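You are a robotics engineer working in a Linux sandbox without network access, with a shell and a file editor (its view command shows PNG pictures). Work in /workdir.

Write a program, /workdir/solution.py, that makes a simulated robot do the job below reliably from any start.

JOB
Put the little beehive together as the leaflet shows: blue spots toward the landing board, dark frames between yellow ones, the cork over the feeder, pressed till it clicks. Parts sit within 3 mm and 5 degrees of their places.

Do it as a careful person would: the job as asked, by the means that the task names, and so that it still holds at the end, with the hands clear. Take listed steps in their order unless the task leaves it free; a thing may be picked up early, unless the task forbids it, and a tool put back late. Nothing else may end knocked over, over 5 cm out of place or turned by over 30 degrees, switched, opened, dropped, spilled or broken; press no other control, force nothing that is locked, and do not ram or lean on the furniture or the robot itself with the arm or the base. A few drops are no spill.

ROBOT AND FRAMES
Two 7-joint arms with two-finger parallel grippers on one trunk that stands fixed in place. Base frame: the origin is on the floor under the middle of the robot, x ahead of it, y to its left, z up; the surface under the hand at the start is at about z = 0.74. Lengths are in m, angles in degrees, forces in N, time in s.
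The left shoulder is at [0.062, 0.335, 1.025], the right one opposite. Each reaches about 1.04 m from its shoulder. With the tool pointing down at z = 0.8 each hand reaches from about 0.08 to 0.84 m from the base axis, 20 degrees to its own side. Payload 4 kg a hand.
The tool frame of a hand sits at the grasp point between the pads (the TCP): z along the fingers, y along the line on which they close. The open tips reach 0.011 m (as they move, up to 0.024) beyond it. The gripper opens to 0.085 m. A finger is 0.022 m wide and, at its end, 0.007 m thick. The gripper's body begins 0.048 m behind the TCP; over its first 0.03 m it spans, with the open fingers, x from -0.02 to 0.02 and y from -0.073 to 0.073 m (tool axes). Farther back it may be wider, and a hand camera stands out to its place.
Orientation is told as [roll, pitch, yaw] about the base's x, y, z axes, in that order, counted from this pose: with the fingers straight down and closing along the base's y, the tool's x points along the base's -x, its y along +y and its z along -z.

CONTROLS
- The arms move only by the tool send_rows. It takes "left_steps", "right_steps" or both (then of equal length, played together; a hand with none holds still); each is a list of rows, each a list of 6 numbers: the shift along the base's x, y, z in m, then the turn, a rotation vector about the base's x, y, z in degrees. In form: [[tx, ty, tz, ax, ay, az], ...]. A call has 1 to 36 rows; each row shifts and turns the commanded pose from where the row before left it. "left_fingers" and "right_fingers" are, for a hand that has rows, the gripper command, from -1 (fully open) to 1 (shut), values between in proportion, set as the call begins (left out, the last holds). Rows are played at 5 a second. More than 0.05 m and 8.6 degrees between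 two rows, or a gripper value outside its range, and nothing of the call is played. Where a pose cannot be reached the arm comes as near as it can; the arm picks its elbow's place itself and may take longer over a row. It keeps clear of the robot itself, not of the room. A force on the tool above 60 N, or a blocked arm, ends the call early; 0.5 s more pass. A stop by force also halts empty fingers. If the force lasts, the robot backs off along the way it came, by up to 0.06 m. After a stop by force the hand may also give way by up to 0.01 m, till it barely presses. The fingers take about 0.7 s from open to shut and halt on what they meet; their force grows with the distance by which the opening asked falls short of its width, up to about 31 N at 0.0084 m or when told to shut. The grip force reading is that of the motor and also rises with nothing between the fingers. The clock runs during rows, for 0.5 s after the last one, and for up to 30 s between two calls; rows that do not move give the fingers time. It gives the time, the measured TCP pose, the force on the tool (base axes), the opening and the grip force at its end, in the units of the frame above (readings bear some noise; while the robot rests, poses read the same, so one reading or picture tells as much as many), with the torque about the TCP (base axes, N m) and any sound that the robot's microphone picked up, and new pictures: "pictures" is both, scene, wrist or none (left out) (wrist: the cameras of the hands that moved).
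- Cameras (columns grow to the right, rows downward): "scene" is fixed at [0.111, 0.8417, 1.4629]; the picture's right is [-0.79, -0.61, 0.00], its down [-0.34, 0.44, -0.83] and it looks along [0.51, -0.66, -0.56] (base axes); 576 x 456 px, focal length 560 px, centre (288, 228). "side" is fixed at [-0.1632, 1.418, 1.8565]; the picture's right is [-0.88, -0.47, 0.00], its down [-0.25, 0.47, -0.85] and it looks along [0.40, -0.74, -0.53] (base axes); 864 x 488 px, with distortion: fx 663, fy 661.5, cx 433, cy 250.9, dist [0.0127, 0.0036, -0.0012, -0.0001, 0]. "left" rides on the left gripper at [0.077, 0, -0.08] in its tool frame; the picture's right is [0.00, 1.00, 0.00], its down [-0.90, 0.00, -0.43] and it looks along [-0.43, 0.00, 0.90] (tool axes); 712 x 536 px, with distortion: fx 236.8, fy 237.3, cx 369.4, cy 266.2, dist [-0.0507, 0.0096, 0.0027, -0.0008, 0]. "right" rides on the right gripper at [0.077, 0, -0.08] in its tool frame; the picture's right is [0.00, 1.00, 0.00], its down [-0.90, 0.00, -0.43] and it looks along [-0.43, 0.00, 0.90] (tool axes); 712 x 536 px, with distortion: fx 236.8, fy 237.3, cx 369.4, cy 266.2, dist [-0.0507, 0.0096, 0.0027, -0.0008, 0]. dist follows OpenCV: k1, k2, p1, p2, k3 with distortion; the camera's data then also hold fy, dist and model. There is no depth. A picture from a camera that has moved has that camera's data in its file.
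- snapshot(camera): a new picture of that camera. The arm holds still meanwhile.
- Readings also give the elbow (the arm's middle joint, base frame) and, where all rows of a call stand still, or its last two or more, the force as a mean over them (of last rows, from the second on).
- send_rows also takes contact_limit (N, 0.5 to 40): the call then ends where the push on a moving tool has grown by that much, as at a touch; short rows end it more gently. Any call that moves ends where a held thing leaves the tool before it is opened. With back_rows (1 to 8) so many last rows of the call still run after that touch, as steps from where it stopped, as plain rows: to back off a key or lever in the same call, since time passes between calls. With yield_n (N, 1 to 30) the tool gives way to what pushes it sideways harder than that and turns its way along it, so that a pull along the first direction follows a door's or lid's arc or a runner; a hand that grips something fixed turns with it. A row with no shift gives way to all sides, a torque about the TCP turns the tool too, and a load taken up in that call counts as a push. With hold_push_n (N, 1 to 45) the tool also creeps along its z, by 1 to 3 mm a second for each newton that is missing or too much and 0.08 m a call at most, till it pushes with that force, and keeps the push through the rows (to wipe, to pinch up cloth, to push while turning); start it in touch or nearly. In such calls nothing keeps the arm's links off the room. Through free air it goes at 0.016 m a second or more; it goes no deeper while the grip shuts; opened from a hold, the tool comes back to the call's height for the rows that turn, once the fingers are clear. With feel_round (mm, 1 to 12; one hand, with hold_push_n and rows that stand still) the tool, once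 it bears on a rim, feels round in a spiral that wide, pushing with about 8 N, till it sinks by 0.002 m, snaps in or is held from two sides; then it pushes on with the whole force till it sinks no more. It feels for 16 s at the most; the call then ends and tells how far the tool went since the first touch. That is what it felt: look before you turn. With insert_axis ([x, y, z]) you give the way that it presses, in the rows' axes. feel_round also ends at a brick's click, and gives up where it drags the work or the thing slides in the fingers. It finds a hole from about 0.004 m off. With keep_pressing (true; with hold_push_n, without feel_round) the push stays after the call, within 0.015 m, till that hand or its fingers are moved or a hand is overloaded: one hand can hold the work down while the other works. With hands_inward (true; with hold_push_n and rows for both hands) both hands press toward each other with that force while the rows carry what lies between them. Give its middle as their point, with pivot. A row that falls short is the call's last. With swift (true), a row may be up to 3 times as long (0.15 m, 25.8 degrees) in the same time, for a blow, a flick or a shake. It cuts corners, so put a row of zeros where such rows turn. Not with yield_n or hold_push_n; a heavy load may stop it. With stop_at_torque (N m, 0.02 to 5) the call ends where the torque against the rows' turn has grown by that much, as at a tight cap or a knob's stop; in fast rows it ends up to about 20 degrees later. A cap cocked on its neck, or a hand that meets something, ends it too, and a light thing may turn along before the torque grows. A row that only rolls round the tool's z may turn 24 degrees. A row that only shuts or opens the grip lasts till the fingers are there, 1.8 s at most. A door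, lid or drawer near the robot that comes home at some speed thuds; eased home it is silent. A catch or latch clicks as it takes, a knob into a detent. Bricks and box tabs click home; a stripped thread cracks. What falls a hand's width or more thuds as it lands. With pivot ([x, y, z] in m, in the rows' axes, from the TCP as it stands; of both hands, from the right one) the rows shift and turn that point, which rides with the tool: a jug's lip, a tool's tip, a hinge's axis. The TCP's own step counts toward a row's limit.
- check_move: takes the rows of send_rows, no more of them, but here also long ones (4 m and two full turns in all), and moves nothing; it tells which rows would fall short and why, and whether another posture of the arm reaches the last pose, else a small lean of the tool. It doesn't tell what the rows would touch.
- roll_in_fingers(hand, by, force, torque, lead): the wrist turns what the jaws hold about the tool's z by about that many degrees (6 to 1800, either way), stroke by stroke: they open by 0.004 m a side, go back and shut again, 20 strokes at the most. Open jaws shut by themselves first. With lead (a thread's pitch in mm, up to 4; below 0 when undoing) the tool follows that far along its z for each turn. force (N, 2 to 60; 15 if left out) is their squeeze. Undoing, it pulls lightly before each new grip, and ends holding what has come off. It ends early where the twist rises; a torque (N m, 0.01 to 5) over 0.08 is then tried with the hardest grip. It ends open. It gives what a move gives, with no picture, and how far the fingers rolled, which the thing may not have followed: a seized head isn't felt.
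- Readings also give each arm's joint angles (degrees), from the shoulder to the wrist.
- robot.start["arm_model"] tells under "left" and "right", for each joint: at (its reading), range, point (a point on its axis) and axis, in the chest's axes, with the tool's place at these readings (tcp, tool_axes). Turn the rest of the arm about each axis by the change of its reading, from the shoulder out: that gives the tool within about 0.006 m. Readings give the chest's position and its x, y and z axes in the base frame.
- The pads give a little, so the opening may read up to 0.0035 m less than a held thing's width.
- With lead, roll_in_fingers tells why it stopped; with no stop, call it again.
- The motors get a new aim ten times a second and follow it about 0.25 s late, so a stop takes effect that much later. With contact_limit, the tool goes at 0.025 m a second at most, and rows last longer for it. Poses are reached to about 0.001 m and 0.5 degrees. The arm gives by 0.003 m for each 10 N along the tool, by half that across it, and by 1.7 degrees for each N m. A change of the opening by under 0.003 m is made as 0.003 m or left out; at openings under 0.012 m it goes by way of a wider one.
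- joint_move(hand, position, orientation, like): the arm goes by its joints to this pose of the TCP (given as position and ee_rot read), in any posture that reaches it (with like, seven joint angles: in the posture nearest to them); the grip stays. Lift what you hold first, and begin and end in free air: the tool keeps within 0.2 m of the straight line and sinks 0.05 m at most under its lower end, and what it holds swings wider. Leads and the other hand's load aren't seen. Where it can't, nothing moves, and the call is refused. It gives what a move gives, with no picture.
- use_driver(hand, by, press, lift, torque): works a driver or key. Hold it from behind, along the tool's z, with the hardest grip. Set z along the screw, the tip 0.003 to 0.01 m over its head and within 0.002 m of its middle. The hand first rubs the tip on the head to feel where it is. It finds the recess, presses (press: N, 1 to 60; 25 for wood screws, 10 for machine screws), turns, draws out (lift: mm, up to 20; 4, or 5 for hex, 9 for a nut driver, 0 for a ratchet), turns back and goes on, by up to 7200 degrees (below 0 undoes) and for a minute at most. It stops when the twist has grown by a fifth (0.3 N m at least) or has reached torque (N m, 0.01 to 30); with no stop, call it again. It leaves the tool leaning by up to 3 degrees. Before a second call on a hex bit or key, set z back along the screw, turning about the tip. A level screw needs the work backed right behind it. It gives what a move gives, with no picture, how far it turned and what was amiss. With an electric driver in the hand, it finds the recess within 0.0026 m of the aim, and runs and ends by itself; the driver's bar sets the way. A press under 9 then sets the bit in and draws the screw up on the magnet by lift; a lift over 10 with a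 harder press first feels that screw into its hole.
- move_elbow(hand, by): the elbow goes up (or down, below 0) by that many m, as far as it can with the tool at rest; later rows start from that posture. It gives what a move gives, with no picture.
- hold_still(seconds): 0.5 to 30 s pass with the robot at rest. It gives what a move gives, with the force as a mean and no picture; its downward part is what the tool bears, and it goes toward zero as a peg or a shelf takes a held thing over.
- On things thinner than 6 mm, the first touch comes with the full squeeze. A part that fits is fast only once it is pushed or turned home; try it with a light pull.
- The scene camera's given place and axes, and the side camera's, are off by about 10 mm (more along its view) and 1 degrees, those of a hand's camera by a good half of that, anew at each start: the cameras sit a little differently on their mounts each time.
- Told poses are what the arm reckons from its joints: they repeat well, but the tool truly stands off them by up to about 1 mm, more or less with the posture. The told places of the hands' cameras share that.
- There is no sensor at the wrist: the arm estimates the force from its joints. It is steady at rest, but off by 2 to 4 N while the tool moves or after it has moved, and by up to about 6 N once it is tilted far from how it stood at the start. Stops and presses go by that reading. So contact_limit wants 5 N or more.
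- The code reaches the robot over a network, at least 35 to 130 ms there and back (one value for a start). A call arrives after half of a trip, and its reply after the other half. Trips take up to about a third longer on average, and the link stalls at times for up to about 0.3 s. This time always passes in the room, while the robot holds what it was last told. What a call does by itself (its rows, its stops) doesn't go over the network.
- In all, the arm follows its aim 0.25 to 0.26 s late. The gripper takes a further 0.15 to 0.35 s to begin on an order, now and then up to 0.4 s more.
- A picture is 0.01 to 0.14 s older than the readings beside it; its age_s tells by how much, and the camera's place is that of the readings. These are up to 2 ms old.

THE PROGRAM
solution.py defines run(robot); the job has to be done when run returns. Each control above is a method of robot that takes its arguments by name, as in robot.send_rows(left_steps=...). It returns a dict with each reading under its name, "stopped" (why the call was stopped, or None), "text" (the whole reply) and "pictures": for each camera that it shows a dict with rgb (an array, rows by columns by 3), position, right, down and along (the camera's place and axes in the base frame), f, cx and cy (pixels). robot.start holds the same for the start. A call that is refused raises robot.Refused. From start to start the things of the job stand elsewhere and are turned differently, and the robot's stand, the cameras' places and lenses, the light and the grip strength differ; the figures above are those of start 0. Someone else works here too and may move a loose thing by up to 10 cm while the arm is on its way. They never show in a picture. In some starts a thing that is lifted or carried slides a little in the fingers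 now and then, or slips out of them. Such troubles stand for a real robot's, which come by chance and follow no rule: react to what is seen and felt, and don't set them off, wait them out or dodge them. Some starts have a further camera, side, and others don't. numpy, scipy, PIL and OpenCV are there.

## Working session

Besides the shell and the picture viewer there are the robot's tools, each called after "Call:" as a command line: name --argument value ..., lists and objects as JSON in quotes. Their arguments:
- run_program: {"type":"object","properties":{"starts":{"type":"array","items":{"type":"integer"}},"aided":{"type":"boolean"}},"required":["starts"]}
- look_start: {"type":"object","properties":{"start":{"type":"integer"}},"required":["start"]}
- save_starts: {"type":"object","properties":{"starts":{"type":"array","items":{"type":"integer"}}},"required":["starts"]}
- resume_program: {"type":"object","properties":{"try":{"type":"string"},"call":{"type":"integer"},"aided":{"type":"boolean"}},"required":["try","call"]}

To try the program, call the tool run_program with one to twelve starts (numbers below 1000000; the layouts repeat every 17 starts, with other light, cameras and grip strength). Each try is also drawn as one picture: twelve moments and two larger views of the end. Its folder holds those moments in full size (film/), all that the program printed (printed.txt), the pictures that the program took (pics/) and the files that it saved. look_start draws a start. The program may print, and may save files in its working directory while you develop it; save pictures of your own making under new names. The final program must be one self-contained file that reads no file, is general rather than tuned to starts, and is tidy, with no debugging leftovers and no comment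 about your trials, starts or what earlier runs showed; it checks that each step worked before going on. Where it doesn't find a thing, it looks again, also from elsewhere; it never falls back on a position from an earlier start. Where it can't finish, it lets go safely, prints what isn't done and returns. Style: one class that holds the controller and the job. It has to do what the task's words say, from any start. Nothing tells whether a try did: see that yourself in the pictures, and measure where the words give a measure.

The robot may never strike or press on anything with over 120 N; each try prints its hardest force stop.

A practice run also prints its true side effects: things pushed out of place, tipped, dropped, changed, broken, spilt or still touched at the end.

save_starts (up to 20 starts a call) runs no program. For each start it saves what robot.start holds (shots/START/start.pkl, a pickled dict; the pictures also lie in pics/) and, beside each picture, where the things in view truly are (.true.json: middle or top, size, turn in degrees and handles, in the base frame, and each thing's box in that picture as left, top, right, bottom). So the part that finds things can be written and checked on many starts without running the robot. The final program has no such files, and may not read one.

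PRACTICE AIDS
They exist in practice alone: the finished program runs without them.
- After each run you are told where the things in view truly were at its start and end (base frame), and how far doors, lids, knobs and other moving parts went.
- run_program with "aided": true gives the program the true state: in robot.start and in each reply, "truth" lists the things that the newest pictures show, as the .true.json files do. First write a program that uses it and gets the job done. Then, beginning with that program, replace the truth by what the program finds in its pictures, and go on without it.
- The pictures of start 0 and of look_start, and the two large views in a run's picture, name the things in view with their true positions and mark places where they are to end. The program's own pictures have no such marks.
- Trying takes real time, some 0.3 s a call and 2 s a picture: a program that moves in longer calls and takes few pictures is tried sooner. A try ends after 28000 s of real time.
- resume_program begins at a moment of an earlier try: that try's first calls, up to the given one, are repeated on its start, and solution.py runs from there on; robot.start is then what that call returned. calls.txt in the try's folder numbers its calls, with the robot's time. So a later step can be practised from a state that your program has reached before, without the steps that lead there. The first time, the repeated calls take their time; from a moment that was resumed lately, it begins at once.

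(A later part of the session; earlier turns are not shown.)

```bash
cd /workdir && cat src/c_move.py src/d_look.py src/f_room.py
```

```text
    # Moving

    def hand_pose(self, hand):
        return pose_of(*self.reading[hand + '_position'], *self.reading[hand + '_ee_rot'])

    def gap(self, hand):
        return self.reading[hand + '_finger_gap']

    def send(self, hand, rows, gap=None, aim=None, **options):
        """Play rows that lead to an aim, if it is known. Returns why they were stopped, if they were."""
        if gap is not None:
            options[hand + '_fingers'] = float(np.clip(1 - 2 * gap / FULL_OPENING, -1, 1))
        for first in range(0, len(rows), 36):
            self.reading = self.robot.send_rows(**{hand + '_steps': rows[first:first + 36]}, **options)
            self.heard += str(self.reading.get('heard', ''))
            if self.reading['stopped']:
                break
        # The arm scatters about its aim, so the aim is drawn only part of the way to where the hand is.
        at = self.hand_pose(hand)
        exact = aim is not None and not self.reading['stopped'] and apart(aim, at)[0] < 4 * MM
        self.aims[hand] = aim @ nudge(0.2 * step_of(inverse(aim) @ at)) if exact else at
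        if self.load and self.load.hand == hand:
            self.poses[self.load.name] = at @ self.load.grip
            if self.gap(hand) < self.load.width - 4 * MM or 'held thing left' in (self.reading['stopped'] or ''):
                name, self.load = self.load.name, None
                raise Trouble(f'the {name} left the fingers', name)
        return self.reading['stopped']

    def fingers(self, hand, gap):
        self.send(hand, [STILL] * 3, gap, self.aims[hand])

    def follow(self, hand, poses, gap=None, **options):
        poses = [self.aims[hand], *poses]
        rows = [[*map(float, after[:3, 3] - before[:3, 3]),
                 *map(float, Rotation.from_matrix(after[:3, :3] @ before[:3, :3].T).as_rotvec(degrees=True))]
                for before, after in zip(poses, poses[1:])]
        return self.send(hand, rows + [STILL], gap, poses[-1], **options)

    def line_to(self, hand, goal, stride):
        start, end = numbers_of(self.hand_pose(hand)), numbers_of(goal)
        end[5] = start[5] + wrapped(end[5] - start[5])
        return between(start, end, stride)

    def move(self, hand, goal, stride=0.025):
        """A straight move through free air."""
        stopped = self.follow(hand, self.line_to(hand, goal, stride))
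        if stopped:
            raise Trouble(stopped)

    def feel(self, hand, goal, force=8, stride=2 * MM):
        """A slow, straight move that ends at a touch."""
        for _ in range(4):
            before = self.hand_pose(hand)
            way = (goal - before)[:3, 3]
            shares = np.linspace(1, 0, int(np.linalg.norm(way) / stride) + 2)[1:]
            self.follow(hand, [shifted(goal, -way * share) for share in shares], contact_limit=force)
            if apart(before, self.hand_pose(hand))[0] < 1.5 * MM or apart(goal, self.hand_pose(hand))[0] < 4.5 * MM:
                return

    def part_heights(self, names, margin=0.0):
        """A map of how high these parts stand above the table, each grown sideways by a margin."""
        heights = np.zeros(MAP_SIZE, np.float32)
        growth = np.outer([1, 1, 0], [-margin, margin])
        corners = [carry(self.poses[name], grid(*box + growth)) for name in names for box in shape_of(name).boxes]
        for box in sorted(corners, key=lambda box: box[:, 2].max()):
            hull = cv2.convexHull(np.int32(cells(box)[::-1]).T.copy())
            cv2.fillConvexPoly(heights, hull, box[:, 2].max() - self.table)
        return heights

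    def ground(self, without=(), margin=0.0):
        """A map of the height of all obstacles. Beyond what was seen as table, a steep bank is assumed."""
        bank = distances_to(self.bare_table)
        bank[:NEAR_ROWS] = 0
        heights = self.part_heights([name for name in self.poses if name not in without], margin)
        return self.table + np.maximum(heights, np.minimum(1.8 * bank, 0.28))

    @staticmethod
    def clear(poses, points, ground):
        for pose in poses:
            placed = carry(pose, points)
            if (placed[:, 2] < ground[cells(placed)]).any():
                return False
        return True

    def bulk(self, hand, gap):
        """Points all over a hand and what it holds, in the hand's frame."""
        points = shell(hand_boxes(gap), 12 * MM)
        if self.load and self.load.hand == hand:
            points = np.r_[points, carry(self.load.grip, shape_of(self.load.name).shell)]
        return points

    def route(self, hand, goal, gap):
        """Waypoints to a pose: up, across and down, if need be by way of a place where the wrist turns with ease."""
        start, end = numbers_of(self.hand_pose(hand)), numbers_of(goal)
        ground = self.ground([self.load.name] if self.load else [], BERTH) + BERTH
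        points = self.bulk(hand, max(gap, self.gap(hand)))
        outward = (start[:2] + end[:2]) / 2 - SHOULDERS[hand][:2]
        middle = SHOULDERS[hand][:2] + 0.47 * outward / np.linalg.norm(outward)

        def above(numbers, height):
            while height > numbers[2] and not np.isfinite(strain(hand, pose_of(*numbers[:2], height, *numbers[3:]))[0]):
                height -= 0.01
            return np.r_[numbers[:2], max(height, numbers[2]), numbers[3:]]

        ways = []
        for turn in (end[5] - start[5] + extra for extra in (-360, 0, 360)):
            if abs(turn) < 330:
                last = np.r_[end[:5], start[5] + turn]
                ways.append((abs(turn) / 1000, [start, start, last, last]))
                for height in np.arange(min(start[2], end[2]) + 0.02, 1.14, 0.02):
                    up, down = above(start, height), above(last, height)
                    cost = abs(turn) / 1000 + max(height - start[2], 0) + max(height - end[2], 0) + 0.01
                    ways.append((cost, [start, up, down, last]))
                    ways.append((cost + 0.3, [start, up, np.r_[middle, height, start[3:]],
                                              np.r_[middle, height, last[3:]], down, last]))
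        for _, way in sorted(ways, key=lambda entry: entry[0]):
            across = [pose for one, other in zip(way[1:-2], way[2:-1]) for pose in between(one, other, 0.02)]
            strains = strain(hand, across)
            out_of_reach = np.isinf(strains) & np.logical_or.accumulate(np.isfinite(strains))
            if np.isfinite(strains[-1]) and not out_of_reach.any() and self.clear(across, points, ground):
                return way
        return None

    def travel(self, hand, goal, gap=None):
        """Bring a hand, with what it holds, to a pose over the obstacles."""
        way = self.route(hand, goal, gap or 0)
        if way is None:
            raise Trouble(f'no way for the {hand} hand')
        stride = 0.025 if self.load else 0.042
        legs = [(one, other) for one, other in zip(way, way[1:]) if (one != other).any()]
        stopped = self.follow(hand, [pose for leg in legs for pose in between(*leg, stride)], gap)
        if stopped:
            raise Trouble(stopped)

    def go(self, hand, goal, gap=None):
        """Travel, after the other hand has made way."""
        self.park(HANDS[hand == 'left'])
        self.travel(hand, goal, gap)

    def park(self, hand, afresh=False):
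        """Put a hand out of the way at its own side; afresh, with the arm's posture set anew."""
        side = 1 if hand == 'left' else -1
        home = pose_of(0.36, side * 0.56, 1.1, yaw=180 + side * 37)
        if afresh:
            numbers = numbers_of(home).tolist()
            self.reading = self.robot.joint_move(hand=hand, position=numbers[:3], orientation=numbers[3:],
                                                 like=posture(hand, home)[0].tolist())
            self.aims[hand] = self.hand_pose(hand)
        elif apart(self.hand_pose(hand), home)[0] > 0.02:
            self.travel(hand, home)

    # Keeping track

    def relocate(self, name, pose):
        """Note a part's new pose. The parts of the hive move as one."""
        change = pose @ inverse(self.poses[name])
        for other in self.hive if name in self.hive else [name]:
            self.poses[other] = change @ self.poses[other]

    def sight(self, picture, name):
        """A resting part's measurement: where it was, or else where it may have been pushed to."""
        pose = self.poses[name]
        fit = self.measure(picture, name, pose, RESTING)
        if fit.grade < 0.86 and fit.seen > 0.25:
            for other in self.search(picture, name, pose[:3, 3], (0.12, 0.12), SOUGHT)[:1]:
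                explains_more = fit.grade < 0.6 or other.met * other.seen > fit.met * fit.seen
                if explains_more and other.grade > max(0.72, fit.grade + 0.13):
                    fit = other
        fit.pose = nearest_turn(name, level(fit.pose, pose[2, 3]), pose)
        return fit

    def edge_offsets(self, picture, name, pose):
        """How far off a part's edges those of a picture are: infinite where it has none, nan where they are hidden."""
        offsets = np.full(len(shape_of(name).edges.points), np.nan)
        edges = self.edge_matches(picture, name, pose, pose, TAKEN, 3)
        if edges:
            offsets[edges.seen] = np.where(edges.found, edges.errors, np.inf)
        return offsets

    def note_load(self, hand, name, taken):
        """Note a part that was just gripped, and how it looks in the fingers."""
        picture = self.photograph(hand)
        looked = self.measure(picture, name, picture.at @ taken, TAKEN, picture.at).pose
        self.load = Record(name=name, hand=hand, width=self.gap(hand), taken=taken, grip=taken,
                           semblance=inverse(picture.at) @ looked, offsets=self.edge_offsets(picture, name, looked))

    def measure_load(self, picture):
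        """Note how far the held part has slid in the fingers, if it looks otherwise than when it was taken."""
        load, pivot = self.load, level(picture.at, picture.at[2, 3])
        looked = picture.at @ load.semblance
        offsets = self.edge_offsets(picture, load.name, looked)
        known = np.isfinite(load.offsets) & ~np.isnan(offsets)
        changed = (abs(offsets[known] - load.offsets[known]) < 0.6).sum() <= 0.42 * known.sum()
        fit = self.measure(picture, load.name, looked, SWUNG if load.name == 'slide' else SLID, pivot)
        slide = fit.pose @ inverse(looked)
        _, _, rise, _, swing, _ = step_of(inverse(pivot) @ slide @ pivot)
        slid = changed and fit.grade > 0.5 and (rise < -2 * MM or abs(swing) > np.radians(1.5))
        self.poses[load.name] = (slide if slid else np.eye(4)) @ picture.at @ load.taken
        load.grip = inverse(picture.at) @ self.poses[load.name]

    def anchor(self):
        """The part of the hive that shows best."""
        return [name for name in self.hive if name in ('floor', *HIDING_PARTS)][-1]

    def keep_track(self, picture, but=None):
        """Note the parts that a picture shows to have been moved."""
        skipped = {but, self.load and self.load.name, *self.strays, *self.hive}
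        names = [name for name in LOOSE_PARTS if name not in skipped]
        for name in names if but in self.hive else [*names, self.anchor()]:
            fit = self.sight(picture, name)
            if fit.grade > 0.8 and fit.seen > 0.5 and apart(fit.pose, self.poses[name])[0] > 8 * MM:
                self.relocate(name, fit.pose)

    def measure_base(self, pictures, name):
        """Measure a resting part in several pictures. Tells whether it was seen well."""
        fit = self.compare(pictures, name, self.poses[name], RESTING)
        seen_well = fit.grade > 0.7 and fit.seen > 0.3
        if seen_well:
            self.relocate(name, level(fit.pose, self.poses[name][2, 3]))
        return seen_well

    def look(self, hand, name):
        """Take a picture and measure the held thing and the named part in it. Tells whether the part was seen well.

        A shift that is not plain to see is only believed when it is seen a second time.
        """
        picture = self.photograph(hand)
        if self.load:
            self.measure_load(picture)
        self.keep_track(picture, name)
        fit = self.sight(picture, name)
        shift = apart(fit.pose, self.poses[name])[0]
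        if fit.grade < 0.65 or fit.seen < 0.35:
            return fit.grade > 0.85 and fit.seen > 0.2 and shift < 3 * MM
        again = name in self.rumours and apart(fit.pose, self.rumours.pop(name))[0] < 2.5 * MM
        if fit.grade > 0.82 or shift < 2 * MM or again:
            self.relocate(name, fit.pose)
            return True
        self.rumours[name] = fit.pose
        return False

    def would_see(self, hand, at, gap, points):
        """Which points a hand's camera would see from a pose."""
        view = Record(at=at, eye=at @ self.mounts[hand], gap=gap, lens=self.robot.start['pictures'][hand])
        held = {self.load.name: at @ self.load.grip} if self.load else {}
        return self.in_view(view, points, {**self.poses, **held})

    def share_seen(self, hand, name, at, gap):
        """From 0 to 1, how much of a part's lengthwise and crosswise edges a hand would see from a pose."""
        edges = shape_of(name).edges
        seen = self.would_see(hand, at, gap, carry(self.poses[name], edges.points))
        return (seen.mean() + min(seen[edges.lengthwise].mean(), seen[~edges.lengthwise].mean())) / 2

    def vantages(self, hand, names, near, gap):
        """Poses of a hand, turned like the given one, from which some parts are seen well: the best, then others."""
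        ground, bulk = self.ground([self.load.name] if self.load else [], BERTH) + BERTH, self.bulk(hand, gap)
        points = carry(self.poses[names[0]], shape_of(names[0]).edges.points)
        offsets = grid(*[np.linspace(-0.24, 0.24, 11)] * 2, (0, 0.04, 0.08, 0.13, 0.19))
        poses, rated = [shifted(near, offset) for offset in offsets], []
        for at, effort in zip(poses, strain(hand, poses)):
            if np.isfinite(effort) and self.clear([at], bulk, ground):
                shares = np.array([self.share_seen(hand, name, at, gap) for name in names])
                distance = np.linalg.norm(points - (at @ self.mounts[hand])[:3, 3], axis=1).mean()
                worth = (5 * shares + 14 * np.minimum(shares, 0.55)).sum()
                rated.append((distance / 0.12 + apart(at, near)[0] / 0.15 + 0.2 * effort - worth, at))
        chosen = []
        for _, at in sorted(rated, key=lambda entry: entry[0]):
            if all(apart(at, other)[0] > 0.07 for other in chosen):
                chosen.append(at)
        return chosen[:3]

    def observe(self, hand, name, near, gap=None):
        """Measure a part from a pose of the hand if that has a good view, and else from places near it."""
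        def places():
            if self.share_seen(hand, name, near, gap or self.gap(hand)) > 0.5:
                yield near
            yield from self.vantages(hand, [name], near, gap or self.gap(hand))

        for at in places():
            self.go(hand, at, gap)
            if self.look(hand, name):
                return
        raise Trouble(f'the {name} is not where it was', name)

    # Making room

    def best_site(self):
        """Where to build: the floor's pose, the parts that are in the way, and the ground that it takes."""
        floor = self.poses['floor']
        moves = grid(*[np.arange(-8, 9) * 0.015] * 2, (0, -10, 10, -20, 20, -28, 28, -45, 45))
        stays = ~moves.any(1)

        def placed(points, share):
            turns = np.exp(1j * np.radians(yaw_of(floor) + share * moves[:, 2:]))
            flat = (floor[:2, 3] + share * moves[:, :2]) @ [[1], [1j]] + turns * (points[:, :2] @ [1, 1j])
            return np.dstack([flat.real, flat.imag])

        sweep = cells(np.hstack([placed(self.footprint('floor'), share) for share in (0.35, 0.7, 1)]))
        runway = cells(placed(self.footprint('slide') + STEPS[0].entry, 1))
        margins = np.where(stays, 5 * MM, 16 * MM)

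        def blocked(taken, by_slide=False):
            distances = distances_to(taken)
            now = distances[cells(carry(floor, self.footprint('floor')))].min()
            swept = ~stays & (distances[sweep].min(1) < np.minimum(margins, max(now - 3 * MM, MM)))
            return swept if by_slide else swept | (distances[runway].min(1) < margins)

        blockers = {name: blocked(self.part_heights([name]) > 0, name == 'slide') for name in LOOSE_PARTS[1:]}
        ends = placed(np.array([(-0.075, 0), (0.075, 0)]), 1)
        reach = np.min([np.linalg.norm(ends - SHOULDERS[hand][:2], axis=2) for hand in HANDS], axis=0).max(1)
        costs = (2 * ~stays + np.hypot(*moves[:, :2].T) / 0.04 + abs(moves[:, 2]) / 12 + 3 * sum(blockers.values())
                 + (np.maximum(reach - 0.62, 0) / 0.025) ** 2)
        costs[blocked(~self.bare_table | (self.part_heights(['rack']) > 0))] = np.inf
        best = costs.argmin()
        if np.isinf(costs[best]):
            raise Trouble('there is no room for the slide to go in')
        reserved = np.zeros(MAP_SIZE, bool)
        for rows, columns in (sweep, runway):
            reserved[rows[best], columns[best]] = True
        return Record(pose=shifted(floor @ pose_of(yaw=moves[best, 2]), [*moves[best, :2], 0]), stays=stays[best],
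                      blockers=[name for name in blockers if blockers[name][best]], reserved=reserved)

    def drag_floor(self, goal):
        """Press on the floor and draw it to a pose. Small circles on the way let it follow a turn."""
        hand, grip = self.aim_for('floor', self.passage('floor', goal))
        self.reach_for('floor', hand, grip)
        self.feel(hand, raised(self.hand_pose(hand), -5 * MM))
        start = self.poses['floor'] @ grip.at
        way, turn = (goal @ grip.at - start)[:2, 3], wrapped(yaw_of(goal) - yaw_of(self.poses['floor']))
        count = np.arange(33)
        radii = min(abs(turn), 10) * MM * np.minimum(1, np.minimum(count, count[::-1]) / 3)
        path = np.outer(count / 32, way) + radii[:, None] * np.c_[np.cos(count * np.pi / 4), np.sin(count * np.pi / 4)]
        rows = [[x, y, 0, 0, 0, 1.12 * turn / 32] for x, y in np.diff(path, axis=0).tolist()]
        self.send(hand, [STILL] * 3 + rows, hold_push_n=11)
        self.move(hand, raised(self.hand_pose(hand), HOVER), 0.012)
        self.poses['floor'] = goal
        self.observe(hand, 'floor', raised(self.hand_pose(hand), 0.07))

    def make_room(self):
        """Clear the way by which the slide comes in, and bring the floor well within reach."""
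        for _ in range(8):
            site = self.best_site()
            if site.blockers:
                name = site.blockers[0]
                end = site.pose @ inverse(self.poses['floor']) @ self.passage(name, raised(self.poses['floor'], 0.12))
                stopover = self.stopover(name, end, site.reserved)
                if np.isinf(stopover.cost):
                    raise Trouble(f'there is no other place for the {name}')
                self.set_aside(name, stopover.place)
            elif not site.stays:
                self.drag_floor(site.pose)
            else:
                return
```

```bash
cd /workdir && cat src/g_lost.py
```

```text
    # Finding a part that fell

    def edge_cloud(self, pictures, spot):
        """Points in space, around a spot, on the edges that a ring of pictures from one height agree on."""
        focus, slopes = 237, np.arange(-170, 171) / 237
        way = spot - np.mean([picture.eye[:3, 3] for picture in pictures], axis=0)
        rays, size = grid(slopes, slopes, [0]) - way / way[2], (len(slopes), len(slopes))
        views = []
        for picture in pictures:
            points = picture.eye[:3, 3] + rays
            flat = np.log(sample(picture.image, project(picture, points)[0].reshape(*size, 2)) + 25)
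            flat = cv2.transform(flat, np.array([(0.3, 0.4, 0.3), (2, -2, 0), (0.6, 0.6, -1.2)]))
            slants = [cv2.Sobel(flat, cv2.CV_32F, *order) / 8 for order in ((1, 0), (0, 1))]
            edges = cv2.Canny(*(np.int16(1000 * slant) for slant in slants), 25, 42, L2gradient=True) > 0
            edges &= self.in_view(picture, points, {}).reshape(size)
            views.append(Record(eye=picture.eye[:3, 3], layers=[0.4 * flat, *slants], edges=np.nonzero(edges)))
        clouds = []
        for view in views:
            nearness = np.arange(1 / (view.eye[2] - self.table + 0.012), 1 / 0.11, 0.03, dtype=np.float32)
            own = [layer[view.edges][:, None] for layer in view.layers]
            pixels = np.float32(view.edges[::-1]).T[:, None]
            costs = 0
            for other in views:
                seen_at = pixels + np.outer(nearness, np.float32(view.eye - other.eye)[1::-1] * focus)
                off = sum(cv2.absdiff(sample(layer, seen_at), np.repeat(value, len(nearness), 1))
                          for layer, value in zip(other.layers, own)) @ np.ones(3, np.float32)
                costs += np.minimum(off / (abs(own[1]) + abs(own[2])).sum(2), 1) / (len(views) - 1)
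            best = costs.argmin(1)
            rival = np.where(abs(np.arange(len(nearness)) - best[:, None]) > 5, costs, 1).min(1)
            sure = (costs.min(1) < np.minimum(0.75, rival - 0.07)) & (best > 0)
            clouds.append((view.eye + rays.reshape(*size, 3)[view.edges] / nearness[best, None])[sure])
        points = np.concatenate(clouds)
        witnesses = sum(KDTree(cloud).query(points, distance_upper_bound=2 * MM)[0] < 1 for cloud in clouds)
        return points[witnesses >= 3]

    def within_parts(self, points, margin, without=()):
        """Which points are in the table or in one of the known parts?"""
        within = points[:, 2] < self.table + margin
        for name, pose in self.poses.items():
            near = (np.linalg.norm(points - pose[:3, 3], axis=1) < 0.2) & (name not in without)
            within[near] |= inside(carry(inverse(pose), points[near]), shape_of(name).boxes, margin).any(1)
        return within

    def random_turns(self, count):
        """Turns of any kind, but most of them with one face about level."""
        spins = Rotation.from_rotvec(np.outer(self.random.uniform(0, 2 * np.pi, count), [0, 0, 1]))
        wobbles = self.random.normal(size=(count, 3)) * self.random.choice((0.03, 0.25, 1), (count, 1))
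        return spins * Rotation.from_rotvec(wobbles) * Rotation.create_group('O')[self.random.integers(24, size=count)]

    def cloud_guesses(self, name, cloud):
        """Poses that lay many of a part's edges on the points of a cloud, and few into other things."""
        random, cell, middle = self.random, 2.5 * MM, shape_of(name).middle
        edges = np.float32(random.permutation(shape_of(name).all_edges.points) - middle)
        corner = cloud.min(0) - 0.04
        size = ((cloud.max(0) + 0.04 - corner) / cell).astype(int)
        empty = np.ones(size, bool)
        empty[tuple(np.round((cloud - corner) / cell).astype(int).T)] = False
        distances = distance_transform_edt(empty, cell).ravel()
        taken = np.concatenate([self.within_parts(corner + cell * grid([k], *map(np.arange, size[1:])), -2.5 * MM)
                                for k in range(size[0])])

        def scores(turns, places, points, field):
            origins = np.float32((places - corner) / cell + 0.5)
            placed = np.float32(turns.as_matrix() / cell) @ points.T + origins[..., None]
            return field[np.ravel_multi_index(placed.astype(int).transpose(1, 0, 2), size, 'clip')].mean(1)

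        found = []
        field = np.exp(-(distances / (7 * MM)) ** 2) - taken
        for _ in range(40):
            turns = self.random_turns(20000)
            places = random.choice(cloud, len(turns)) - turns.apply(random.choice(edges, len(turns)))
            best = np.argsort(-scores(turns, places, edges[:70], field))[:40]
            found.append((turns[best], places[best]))
        turns, places = Rotation.concatenate([turn for turn, _ in found]), np.concatenate([place for _, place in found])
        for stride in np.geomspace(7 * MM, 0.8 * MM, 12):
            field = np.exp(-(distances / (stride + 1.5 * MM)) ** 2) - taken
            score = scores(turns, places, edges[:250], field)
            for _ in range(14):
                steps = random.normal(size=(len(turns), 6)) * (random.random((len(turns), 6)) < 0.4) * stride
                new_turns = turns * Rotation.from_rotvec(steps[:, 3:] / edges.std() / 2)
                new_places = places + turns.apply(steps[:, :3])
                new_score = scores(new_turns, new_places, edges[:250], field)
                better = new_score > score
                if better.any():
                    turns[better], places[better] = new_turns[better], new_places[better]
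                    score[better] = new_score[better]
        guesses = []
        for k in np.argsort(-score):
            pose = nudge(np.r_[places[k], turns[k].as_rotvec()]) @ pose_of(*-middle)
            offs = (apart(other, nearest_turn(name, pose, other)) for other in guesses)
            if all(distance > 5 * MM or angle > 16 for distance, angle in offs):
                guesses.append(pose)
                if len(guesses) == 40:
                    break
        return guesses

    def fallen_fits(self, pictures, name, guesses):
        """Fits of a part that may lie any way up, the most convincing first."""
        middle = pose_of(*shape_of(name).middle)
        fits = [self.refine(pictures, name, guess, guess @ middle, FALLEN) for guess in guesses]
        for fit in fits:
            borne = self.within_parts(carry(fit.pose, shape_of(name).shell), 8 * MM).any()
            fit.met *= borne
        return sorted(fits, key=lambda fit: (0.45 - fit.met) * fit.seen)

    def ring(self, spot, lowest, radius, count):
        """Pictures of a spot from a level circle above it."""
        ground, bulk = self.ground(margin=BERTH) + BERTH, hand_shell(FULL_OPENING)
        around = spot + np.concatenate([grid(*[np.linspace(-half, half, 5)] * 2, [0]) for half in (0.04, 0.12)])
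        offsets = circle(0, radius, 0, count)[1:]
        options = []
        for hand, yaw, lean, inward, rise in product(HANDS, range(0, 360, 20), (0, 20, 40), (0, 0.05, 0.1, 0.15),
                                                     (0, 0.035, 0.07)):
            way, turn = SHOULDERS[hand][:2] - spot[:2], pose_of(pitch=lean, yaw=yaw)
            eye = np.r_[spot[:2] + inward * way / np.linalg.norm(way), lowest + rise]
            at = shifted(turn, eye - (turn @ self.mounts[hand])[:3, 3])
            poses = [shifted(at, offset) for offset in offsets]
            cost = strain(hand, poses).max() / 2 + (inward + rise) / 0.03 + lean / 60
            cost += apart(self.hand_pose(hand), at)[0]
            if np.isfinite(cost) and self.clear(poses, bulk, ground):
                options.append((cost - 10 * self.would_see(hand, at, FULL_OPENING, around).mean(), hand, poses))
        _, hand, poses = min(options, key=lambda option: option[0], default=(0, None, []))
        pictures = []
        for at in poses:
            self.go(hand, at, FULL_OPENING)
            pictures.append(self.photograph(hand))
        return pictures

    def comb(self, name, pictures, spot, last):
        """Seek a part in a ring of pictures, and look closely at what may be it. Returns its pose, if it is there."""
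        for picture in pictures[::3]:
            self.keep_track(picture)
        self.measure_base(pictures[::2], self.anchor())
        cloud = self.edge_cloud(pictures, spot)
        cloud = cloud[~self.within_parts(cloud, 4.5 * MM) & self.bare_table[cells(cloud)]]
        upright = [fit.pose for picture in pictures[::3] if name in LOOSE_PARTS
                   for fit in self.search(picture, name, np.r_[spot[:2], self.table], (0.15, 0.15), SOUGHT)]
        enough = 0.5 if name in SMALL_PARTS else 0.62
        for _ in range(3):
            guesses = self.cloud_guesses(name, cloud) if len(cloud) > 30 else []
            fits = self.fallen_fits(pictures[::3], name, guesses + upright + [last])
            if fits[0].met > 0.5 and fits[0].seen > 0.15:
                top = carry(fits[0].pose, shape_of(name).shell)[:, 2].max()
                close = self.ring(carry(fits[0].pose, shape_of(name).middle), top + 0.15, 0.06, 4) + pictures[::4]
                shaken = [fits[0].pose @ nudge(self.random.normal(size=6) * spread(3, 3, 3, 4, 4, 4)) for _ in range(8)]
                fits = self.fallen_fits(close, name, [fit.pose for fit in fits[:6]] + shaken)
                best = self.fallen_fits(close, name, [fit.pose for fit in fits[:2]])[0]
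                if best.met > enough:
                    return self.facing(name, best.pose, last)
            if not guesses:
                return None
            cloud = cloud[~inside(carry(inverse(guesses[0]), cloud), shape_of(name).boxes, 0.012).any(1)]
        return None

    @staticmethod
    def facing(name, pose, last):
        """A pose that edges alone gave, turned as it should be about the part's own axis."""
        if name == 'cork' and tilt(pose) > 4:
            return pose @ pose_of(yaw=np.degrees(np.arctan2(pose[2, 1], pose[2, 0])))
        return nearest_turn(name, pose, last)

    def suspicion(self, pictures, places):
        """How much some pictures speak for an unknown thing at each place on the table: 1 where they show nothing."""
        seen = bare = np.zeros(places.shape[:2])
        for picture in pictures:
            points = places.reshape(-1, 3)
            shows = self.in_view(picture, points, self.poses).reshape(seen.shape)
            alike = sample(self.likeness(picture, 'table'), project(picture, points)[0].reshape(*seen.shape, 2))
            seen, bare = seen + shows, bare + shows * (alike > 0.15)
        strange = cv2.erode(np.uint8((seen >= 3) & (bare < 0.25 * seen)), np.ones((2, 2), np.uint8))
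        return np.where(strange, 100, np.where(seen < 3, 1, 0.01))

    def clearance(self, name):
        """How far a part is above the table."""
        return carry(self.poses[name], shape_of(name).shell)[:, 2].min() - self.table

    def locate(self, name):
        """Find a part, however it lies: where it was last, then where the table is not bare or has not been seen."""
        last = self.poses[name]
        left_on_its_side = tilt(last) > 80 and self.clearance(name) < 5 * MM
        if not left_on_its_side:
            del self.poses[name]
        spot, places = carry(last, shape_of(name).middle), map_points(self.table).reshape(*MAP_SIZE, 3)[::4, ::4]
        odds = self.bare_table[::4, ::4] * np.exp(-np.linalg.norm(places[..., :2] - spot[:2], axis=2) / 0.15)
        heights, gallery = self.part_heights(self.poses)[::4, ::4], []
        try:
            for _ in range(MOST_LOOKS):
                distances = np.linalg.norm(places[..., :2] - spot[:2], axis=2)
                spot = np.r_[spot[:2], self.table + heights[distances < 0.15].max(initial=0)]
                pictures = self.ring(spot, max(spot[2] + 0.225, self.table + 0.28), 0.055, 8)
                self.poses.pop(name, None)
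                pose = self.comb(name, pictures, spot, last) if pictures else None
                if pose is not None:
                    last = pose
                    return
                gallery += pictures[::2]
                odds[distances < 0.09] *= 0.03
                chances = cv2.GaussianBlur(odds * self.suspicion(gallery, places), (0, 0), 5)
                spot = places.reshape(-1, 3)[chances.argmax()]
        finally:
            self.poses[name] = last
        raise Impasse(f'the {name} is nowhere to be seen')

    # Setting a part upright again

    def free_spots(self, name):
        """Poses on the table with room around them, rather near where a part is."""
        margins = (0.06, 0.04, 0.02) if name in SMALL_PARTS else (0.025, 0.015, 0.008)
        spots = next(filter(None, (self.free_places(name, margin) for margin in margins)), [])
        return sorted(spots, key=lambda spot: apart(spot, self.poses[name])[0] + 0.5 * self.random.random())[:70]

    def laid(self, name, spots, turn):
        """The poses of a part that is turned and laid on each of some spots."""
        model, places = shape_of(name), []
        for spot in spots:
            place = spot @ pose_of(yaw=self.random.choice(model.turns)) @ turn
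            place = shifted(place, spot[:3, 3] - carry(place, model.middle))
            places.append(raised(place, self.table - carry(place, model.shell)[:, 2].min()))
        return places

    def upright_places(self, name):
        """Where a part may be left upright. The rack takes a fresh grip, and is the place for the thin excluder."""
        places = self.laid(name, self.free_spots(name), np.eye(4))
        if name not in INSERTS or self.load:
            return places
        slots = [slot @ pose_of(yaw=turn) for slot in self.rack_vacancies(name) for turn in (0, 180)]
        return slots if name == 'excluder' else slots + places

    def goes_by_its_side(self, name):
        """Whether a part is laid on its side on its way to the upright. If not, it is left at a slant, and settles."""
        return name in SMALL_PARTS or name in ('body', 'roof') and tilt(self.poses[name]) > 120

    def halfway_places(self, name):
        """Where a part may be left on its way to the upright, and what the rest of that way will cost."""
        on_side, spots, places, costs = self.goes_by_its_side(name), self.free_spots(name)[:40], [], []
        ends = [self.passage(name, place) for place in self.upright_places(name)[:16]]
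        for axis, sign in product(('roll', 'pitch') if spots and ends else (), (-1, 1)):
            laid = self.laid(name, spots, pose_of(**{axis: sign * (90 if on_side else 45)}))
            grips = sorted(spare_grips(name, laid[0], self.table), key=lambda grip: -grip.cost) if on_side else []
            grips = list({tuple(grip.at[:3, :3].round(1).flat): grip for grip in grips if tilt(grip.at) < 62}.values())
            onward = np.min([self.leaning_costs(name, grips, end, False) for end in ends], axis=0)
            for place in laid:
                total = onward + self.leaning_costs(name, grips, self.passage(name, place), True)
                places.append(place)
                costs.append(total.min(initial=30))
        return places, np.array(costs)

    def leaning_costs(self, name, grips, passage, taking):
        """Costs for each hand and grip that count the hand's lean and, in taking, the grip's own cost."""
        extra = [lean_cost(passage[0] @ grip.at) + taking * grip.cost for grip in grips]
        return self.costs(name, grips, passage, taking) + extra if grips else np.zeros((2, 0))

    def cheapest_rest(self, name, grips, costs, places, place_costs):
        """The best hand, grip and place for leaving a part, if any, given the cost of each hand and grip so far."""
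        if not places or not grips:
            return None
        place_costs = place_costs + np.array([apart(place, self.poses[name])[0] / 0.2 for place in places])
        passages = np.array([[place, raised(place, 0.08)] for place in places])
        costs = costs + place_costs[:, None, None] + self.strains(grips, passages)
        for k, grip in enumerate(grips):
            corners = np.concatenate([carry(grip.at, grid(*box)) for box in hand_boxes(grip.width + PLAY)])
            costs[:, :, k] += [[lean_cost(place @ grip.at)] for place in places]
            costs[(passages[:, 0, 2, :3] @ corners.T).min(1) + passages[:, 0, 2, 3] < self.table + MM, :, k] = np.inf
        for _ in range(150):
            place, hand, grip = np.unravel_index(costs.argmin(), costs.shape)
            if np.isinf(costs[place, hand, grip]):
                break
            if np.isfinite(self.costs(name, [grips[grip]], self.passage(name, places[place]), False)[hand, 0]):
                return Record(hand=HANDS[hand], grip=grips[grip], place=places[place])
            costs[place, :, grip] = np.inf
            costs[place] += 0.3
        return None

    def best_rest(self, name, grips, costs):
        """How to leave a part upright if a grip allows it, and else halfway to that."""
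        fit_grips = np.where([tilt(grip.at) < 62 for grip in grips], costs, np.inf)
        return (self.cheapest_rest(name, grips, fit_grips, self.upright_places(name), 0)
                or self.cheapest_rest(name, grips, costs, *self.halfway_places(name)))

    def put_back(self):
        """Leave the held part wherever that can be done."""
        name = self.load.name
        costs = np.array([[0 if hand == self.load.hand else np.inf] for hand in HANDS])
        rest = self.best_rest(name, [self.held_grip()], costs)
        if not rest:
            raise Trouble(f'there is no way to put the {name} down')
        self.leave(name, rest.place)

    def leave(self, name, place):
        self.put_down(place)
        self.strays = [other for other in self.strays if other != name]
        if tilt(place) > 1:
            self.strays.append(name)

    def pressings(self, name, ground):
        """Hands and poses for pressing on a part with shut fingers, at several spots and slants, with their costs."""
        heights, found = self.part_heights([name]), []
        middle, tip = carry(self.poses[name], shape_of(name).middle), np.array(circle(0, 6 * MM, 0, 8))
        slants = [*product((0,), range(0, 180, 30)), *product((20, 40), range(0, 360, 45))]
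        for offset, (lean, yaw) in product(grid(*[np.linspace(-0.036, 0.036, 7)] * 2, [0]), slants):
            under = heights[cells(middle + offset + tip)]
            if under.min() > 0:
                height = self.table + under.max() + (3 + 11 * np.sin(np.radians(lean))) * MM
                at = backed(pose_of(*(middle + offset)[:2], height, 0, lean, yaw), tip_depth(0))
                cost = np.linalg.norm(offset) / 0.04 + lean / 15
                options = [Record(cost=cost + strain(hand, pose)[0] / 3, hand=hand, at=pose)
                           for pose in (at, at @ pose_of(yaw=180)) if self.clear([pose], hand_shell(0), ground)
                           for hand in HANDS]
                found += sorted(options, key=lambda option: option.cost)[:1]
        return [option for option in found if np.isfinite(option.cost)]

    def way_to_room(self, name):
        """A map of how far it is, round what stands on the table, to an open place well within reach."""
        points = map_points(self.table + 0.025)
        reach = np.min([np.hypot(*(points - SHOULDERS[hand])[:, :2].T) for hand in HANDS], axis=0).reshape(MAP_SIZE)
        room = self.room_for(name) * (abs(reach - 0.47) < 0.15)
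        tolls = np.where(self.within_parts(points, 0.02, [name]).reshape(MAP_SIZE) | ~self.bare_table, 4, 1) * MAP_CELL
        to_go = np.where(room > min(0.09, 0.9 * room.max()), 0.0, 2.0)
        for _ in range(300):
            to_go = np.minimum(to_go, cv2.erode(to_go, cv2.getStructuringElement(cv2.MORPH_CROSS, (3, 3))) + tolls)
        return to_go

    def drag_costs(self, name, ways):
        """The cost of each way over the table: what the part hits or shoves on it, and what is left to go."""
        points, hits = carry(self.poses[name], shape_of(name).shell[::2]), 0
        loose = {name, *LOOSE_PARTS} - set(self.hive)
        for share in np.linspace(0.125, 1, 8):
            moved = (points + share * ways[:, None]).reshape(-1, 3)
            blocked = self.within_parts(moved, -MM, loose) | ~self.bare_table[cells(moved)]
            hits += (blocked + 0.03 * self.within_parts(moved, -MM, [name])).reshape(len(ways), -1).mean(1)
        ends = carry(self.poses[name], shape_of(name).middle) + ways
        return self.way_to_room(name)[cells(ends)] / 0.01 + hits / 0.0018 + np.linalg.norm(ways, axis=1) / 0.06

    def draw_out(self, name):
        """Press on a part that lies on the table, and draw it toward more room. Tells whether that could be done."""
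        ground, bulk = self.ground([name], 3 * MM), hand_shell(0)
        if self.clearance(name) > 0.02:
            return False
        ways = grid(*[np.linspace(-0.15, 0.15, 21)] * 2, [0])
        ways, pressings = ways[np.linalg.norm(ways, axis=1) > 0.01], self.pressings(name, ground)
        way_costs = self.drag_costs(name, ways) + self.random.random(len(ways))
        costs = np.add.outer(way_costs, [pressing.cost for pressing in pressings])
        for k in np.argsort(costs, axis=None):
            way, pressing = ways[k // len(pressings)], pressings[k % len(pressings)]
            hand, shares = pressing.hand, np.linspace(1, 0, 12)
            if (self.clear((shifted(pressing.at, share * way) for share in shares), bulk, ground)
                    and np.isfinite(strain(hand, shifted(pressing.at, way))[0])):
                self.go(hand, raised(pressing.at, HOVER), 0)
                self.feel(hand, raised(pressing.at, -12 * MM))
                self.strays = [other for other in self.strays if other != name] + [name]
                self.poses[name] = shifted(self.poses[name], way)
                rows = [STILL] * 3 + [[*map(float, way / 32), 0, 0, 0]] * 32
                self.send(hand, rows, hold_push_n=10, insert_axis=[0, 0, -1])
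                self.move(hand, raised(self.hand_pose(hand), HOVER), 0.012)
                return True
        return False

    def set_upright(self, name):
        """Take a part that lies askew, and leave it upright or at least nearer to that."""
        pose = self.poses[name]
        if name in SMALL_PARTS and self.escape(name) is None and self.draw_out(name):
            return
        grips = [grip for grip in grips_of(name) if tilt(pose @ grip.at) < 62] + spare_grips(name, pose, self.table)
        costs = self.leaning_costs(name, grips, self.way_out(name), True) + self.random.random(len(grips))
        leans = np.array([lean_cost(grip.at) for grip in grips])
        ranks = costs.min(0) + (leans.clip(0, 7) if self.goes_by_its_side(name) else leans)
        kept = [k for k in np.argsort(ranks)[:150] if np.isfinite(ranks[k])]
        rest = kept and self.best_rest(name, [grips[k] for k in kept], costs[:, kept])
        if rest:
            self.go(rest.hand, backed(pose @ rest.grip.at, HOVER), rest.grip.opening)
            self.lift(name, rest.hand, rest.grip)
            self.leave(name, rest.place)
        elif not self.draw_out(name):
            raise Trouble(f'there is no getting at the {name}', name)
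```

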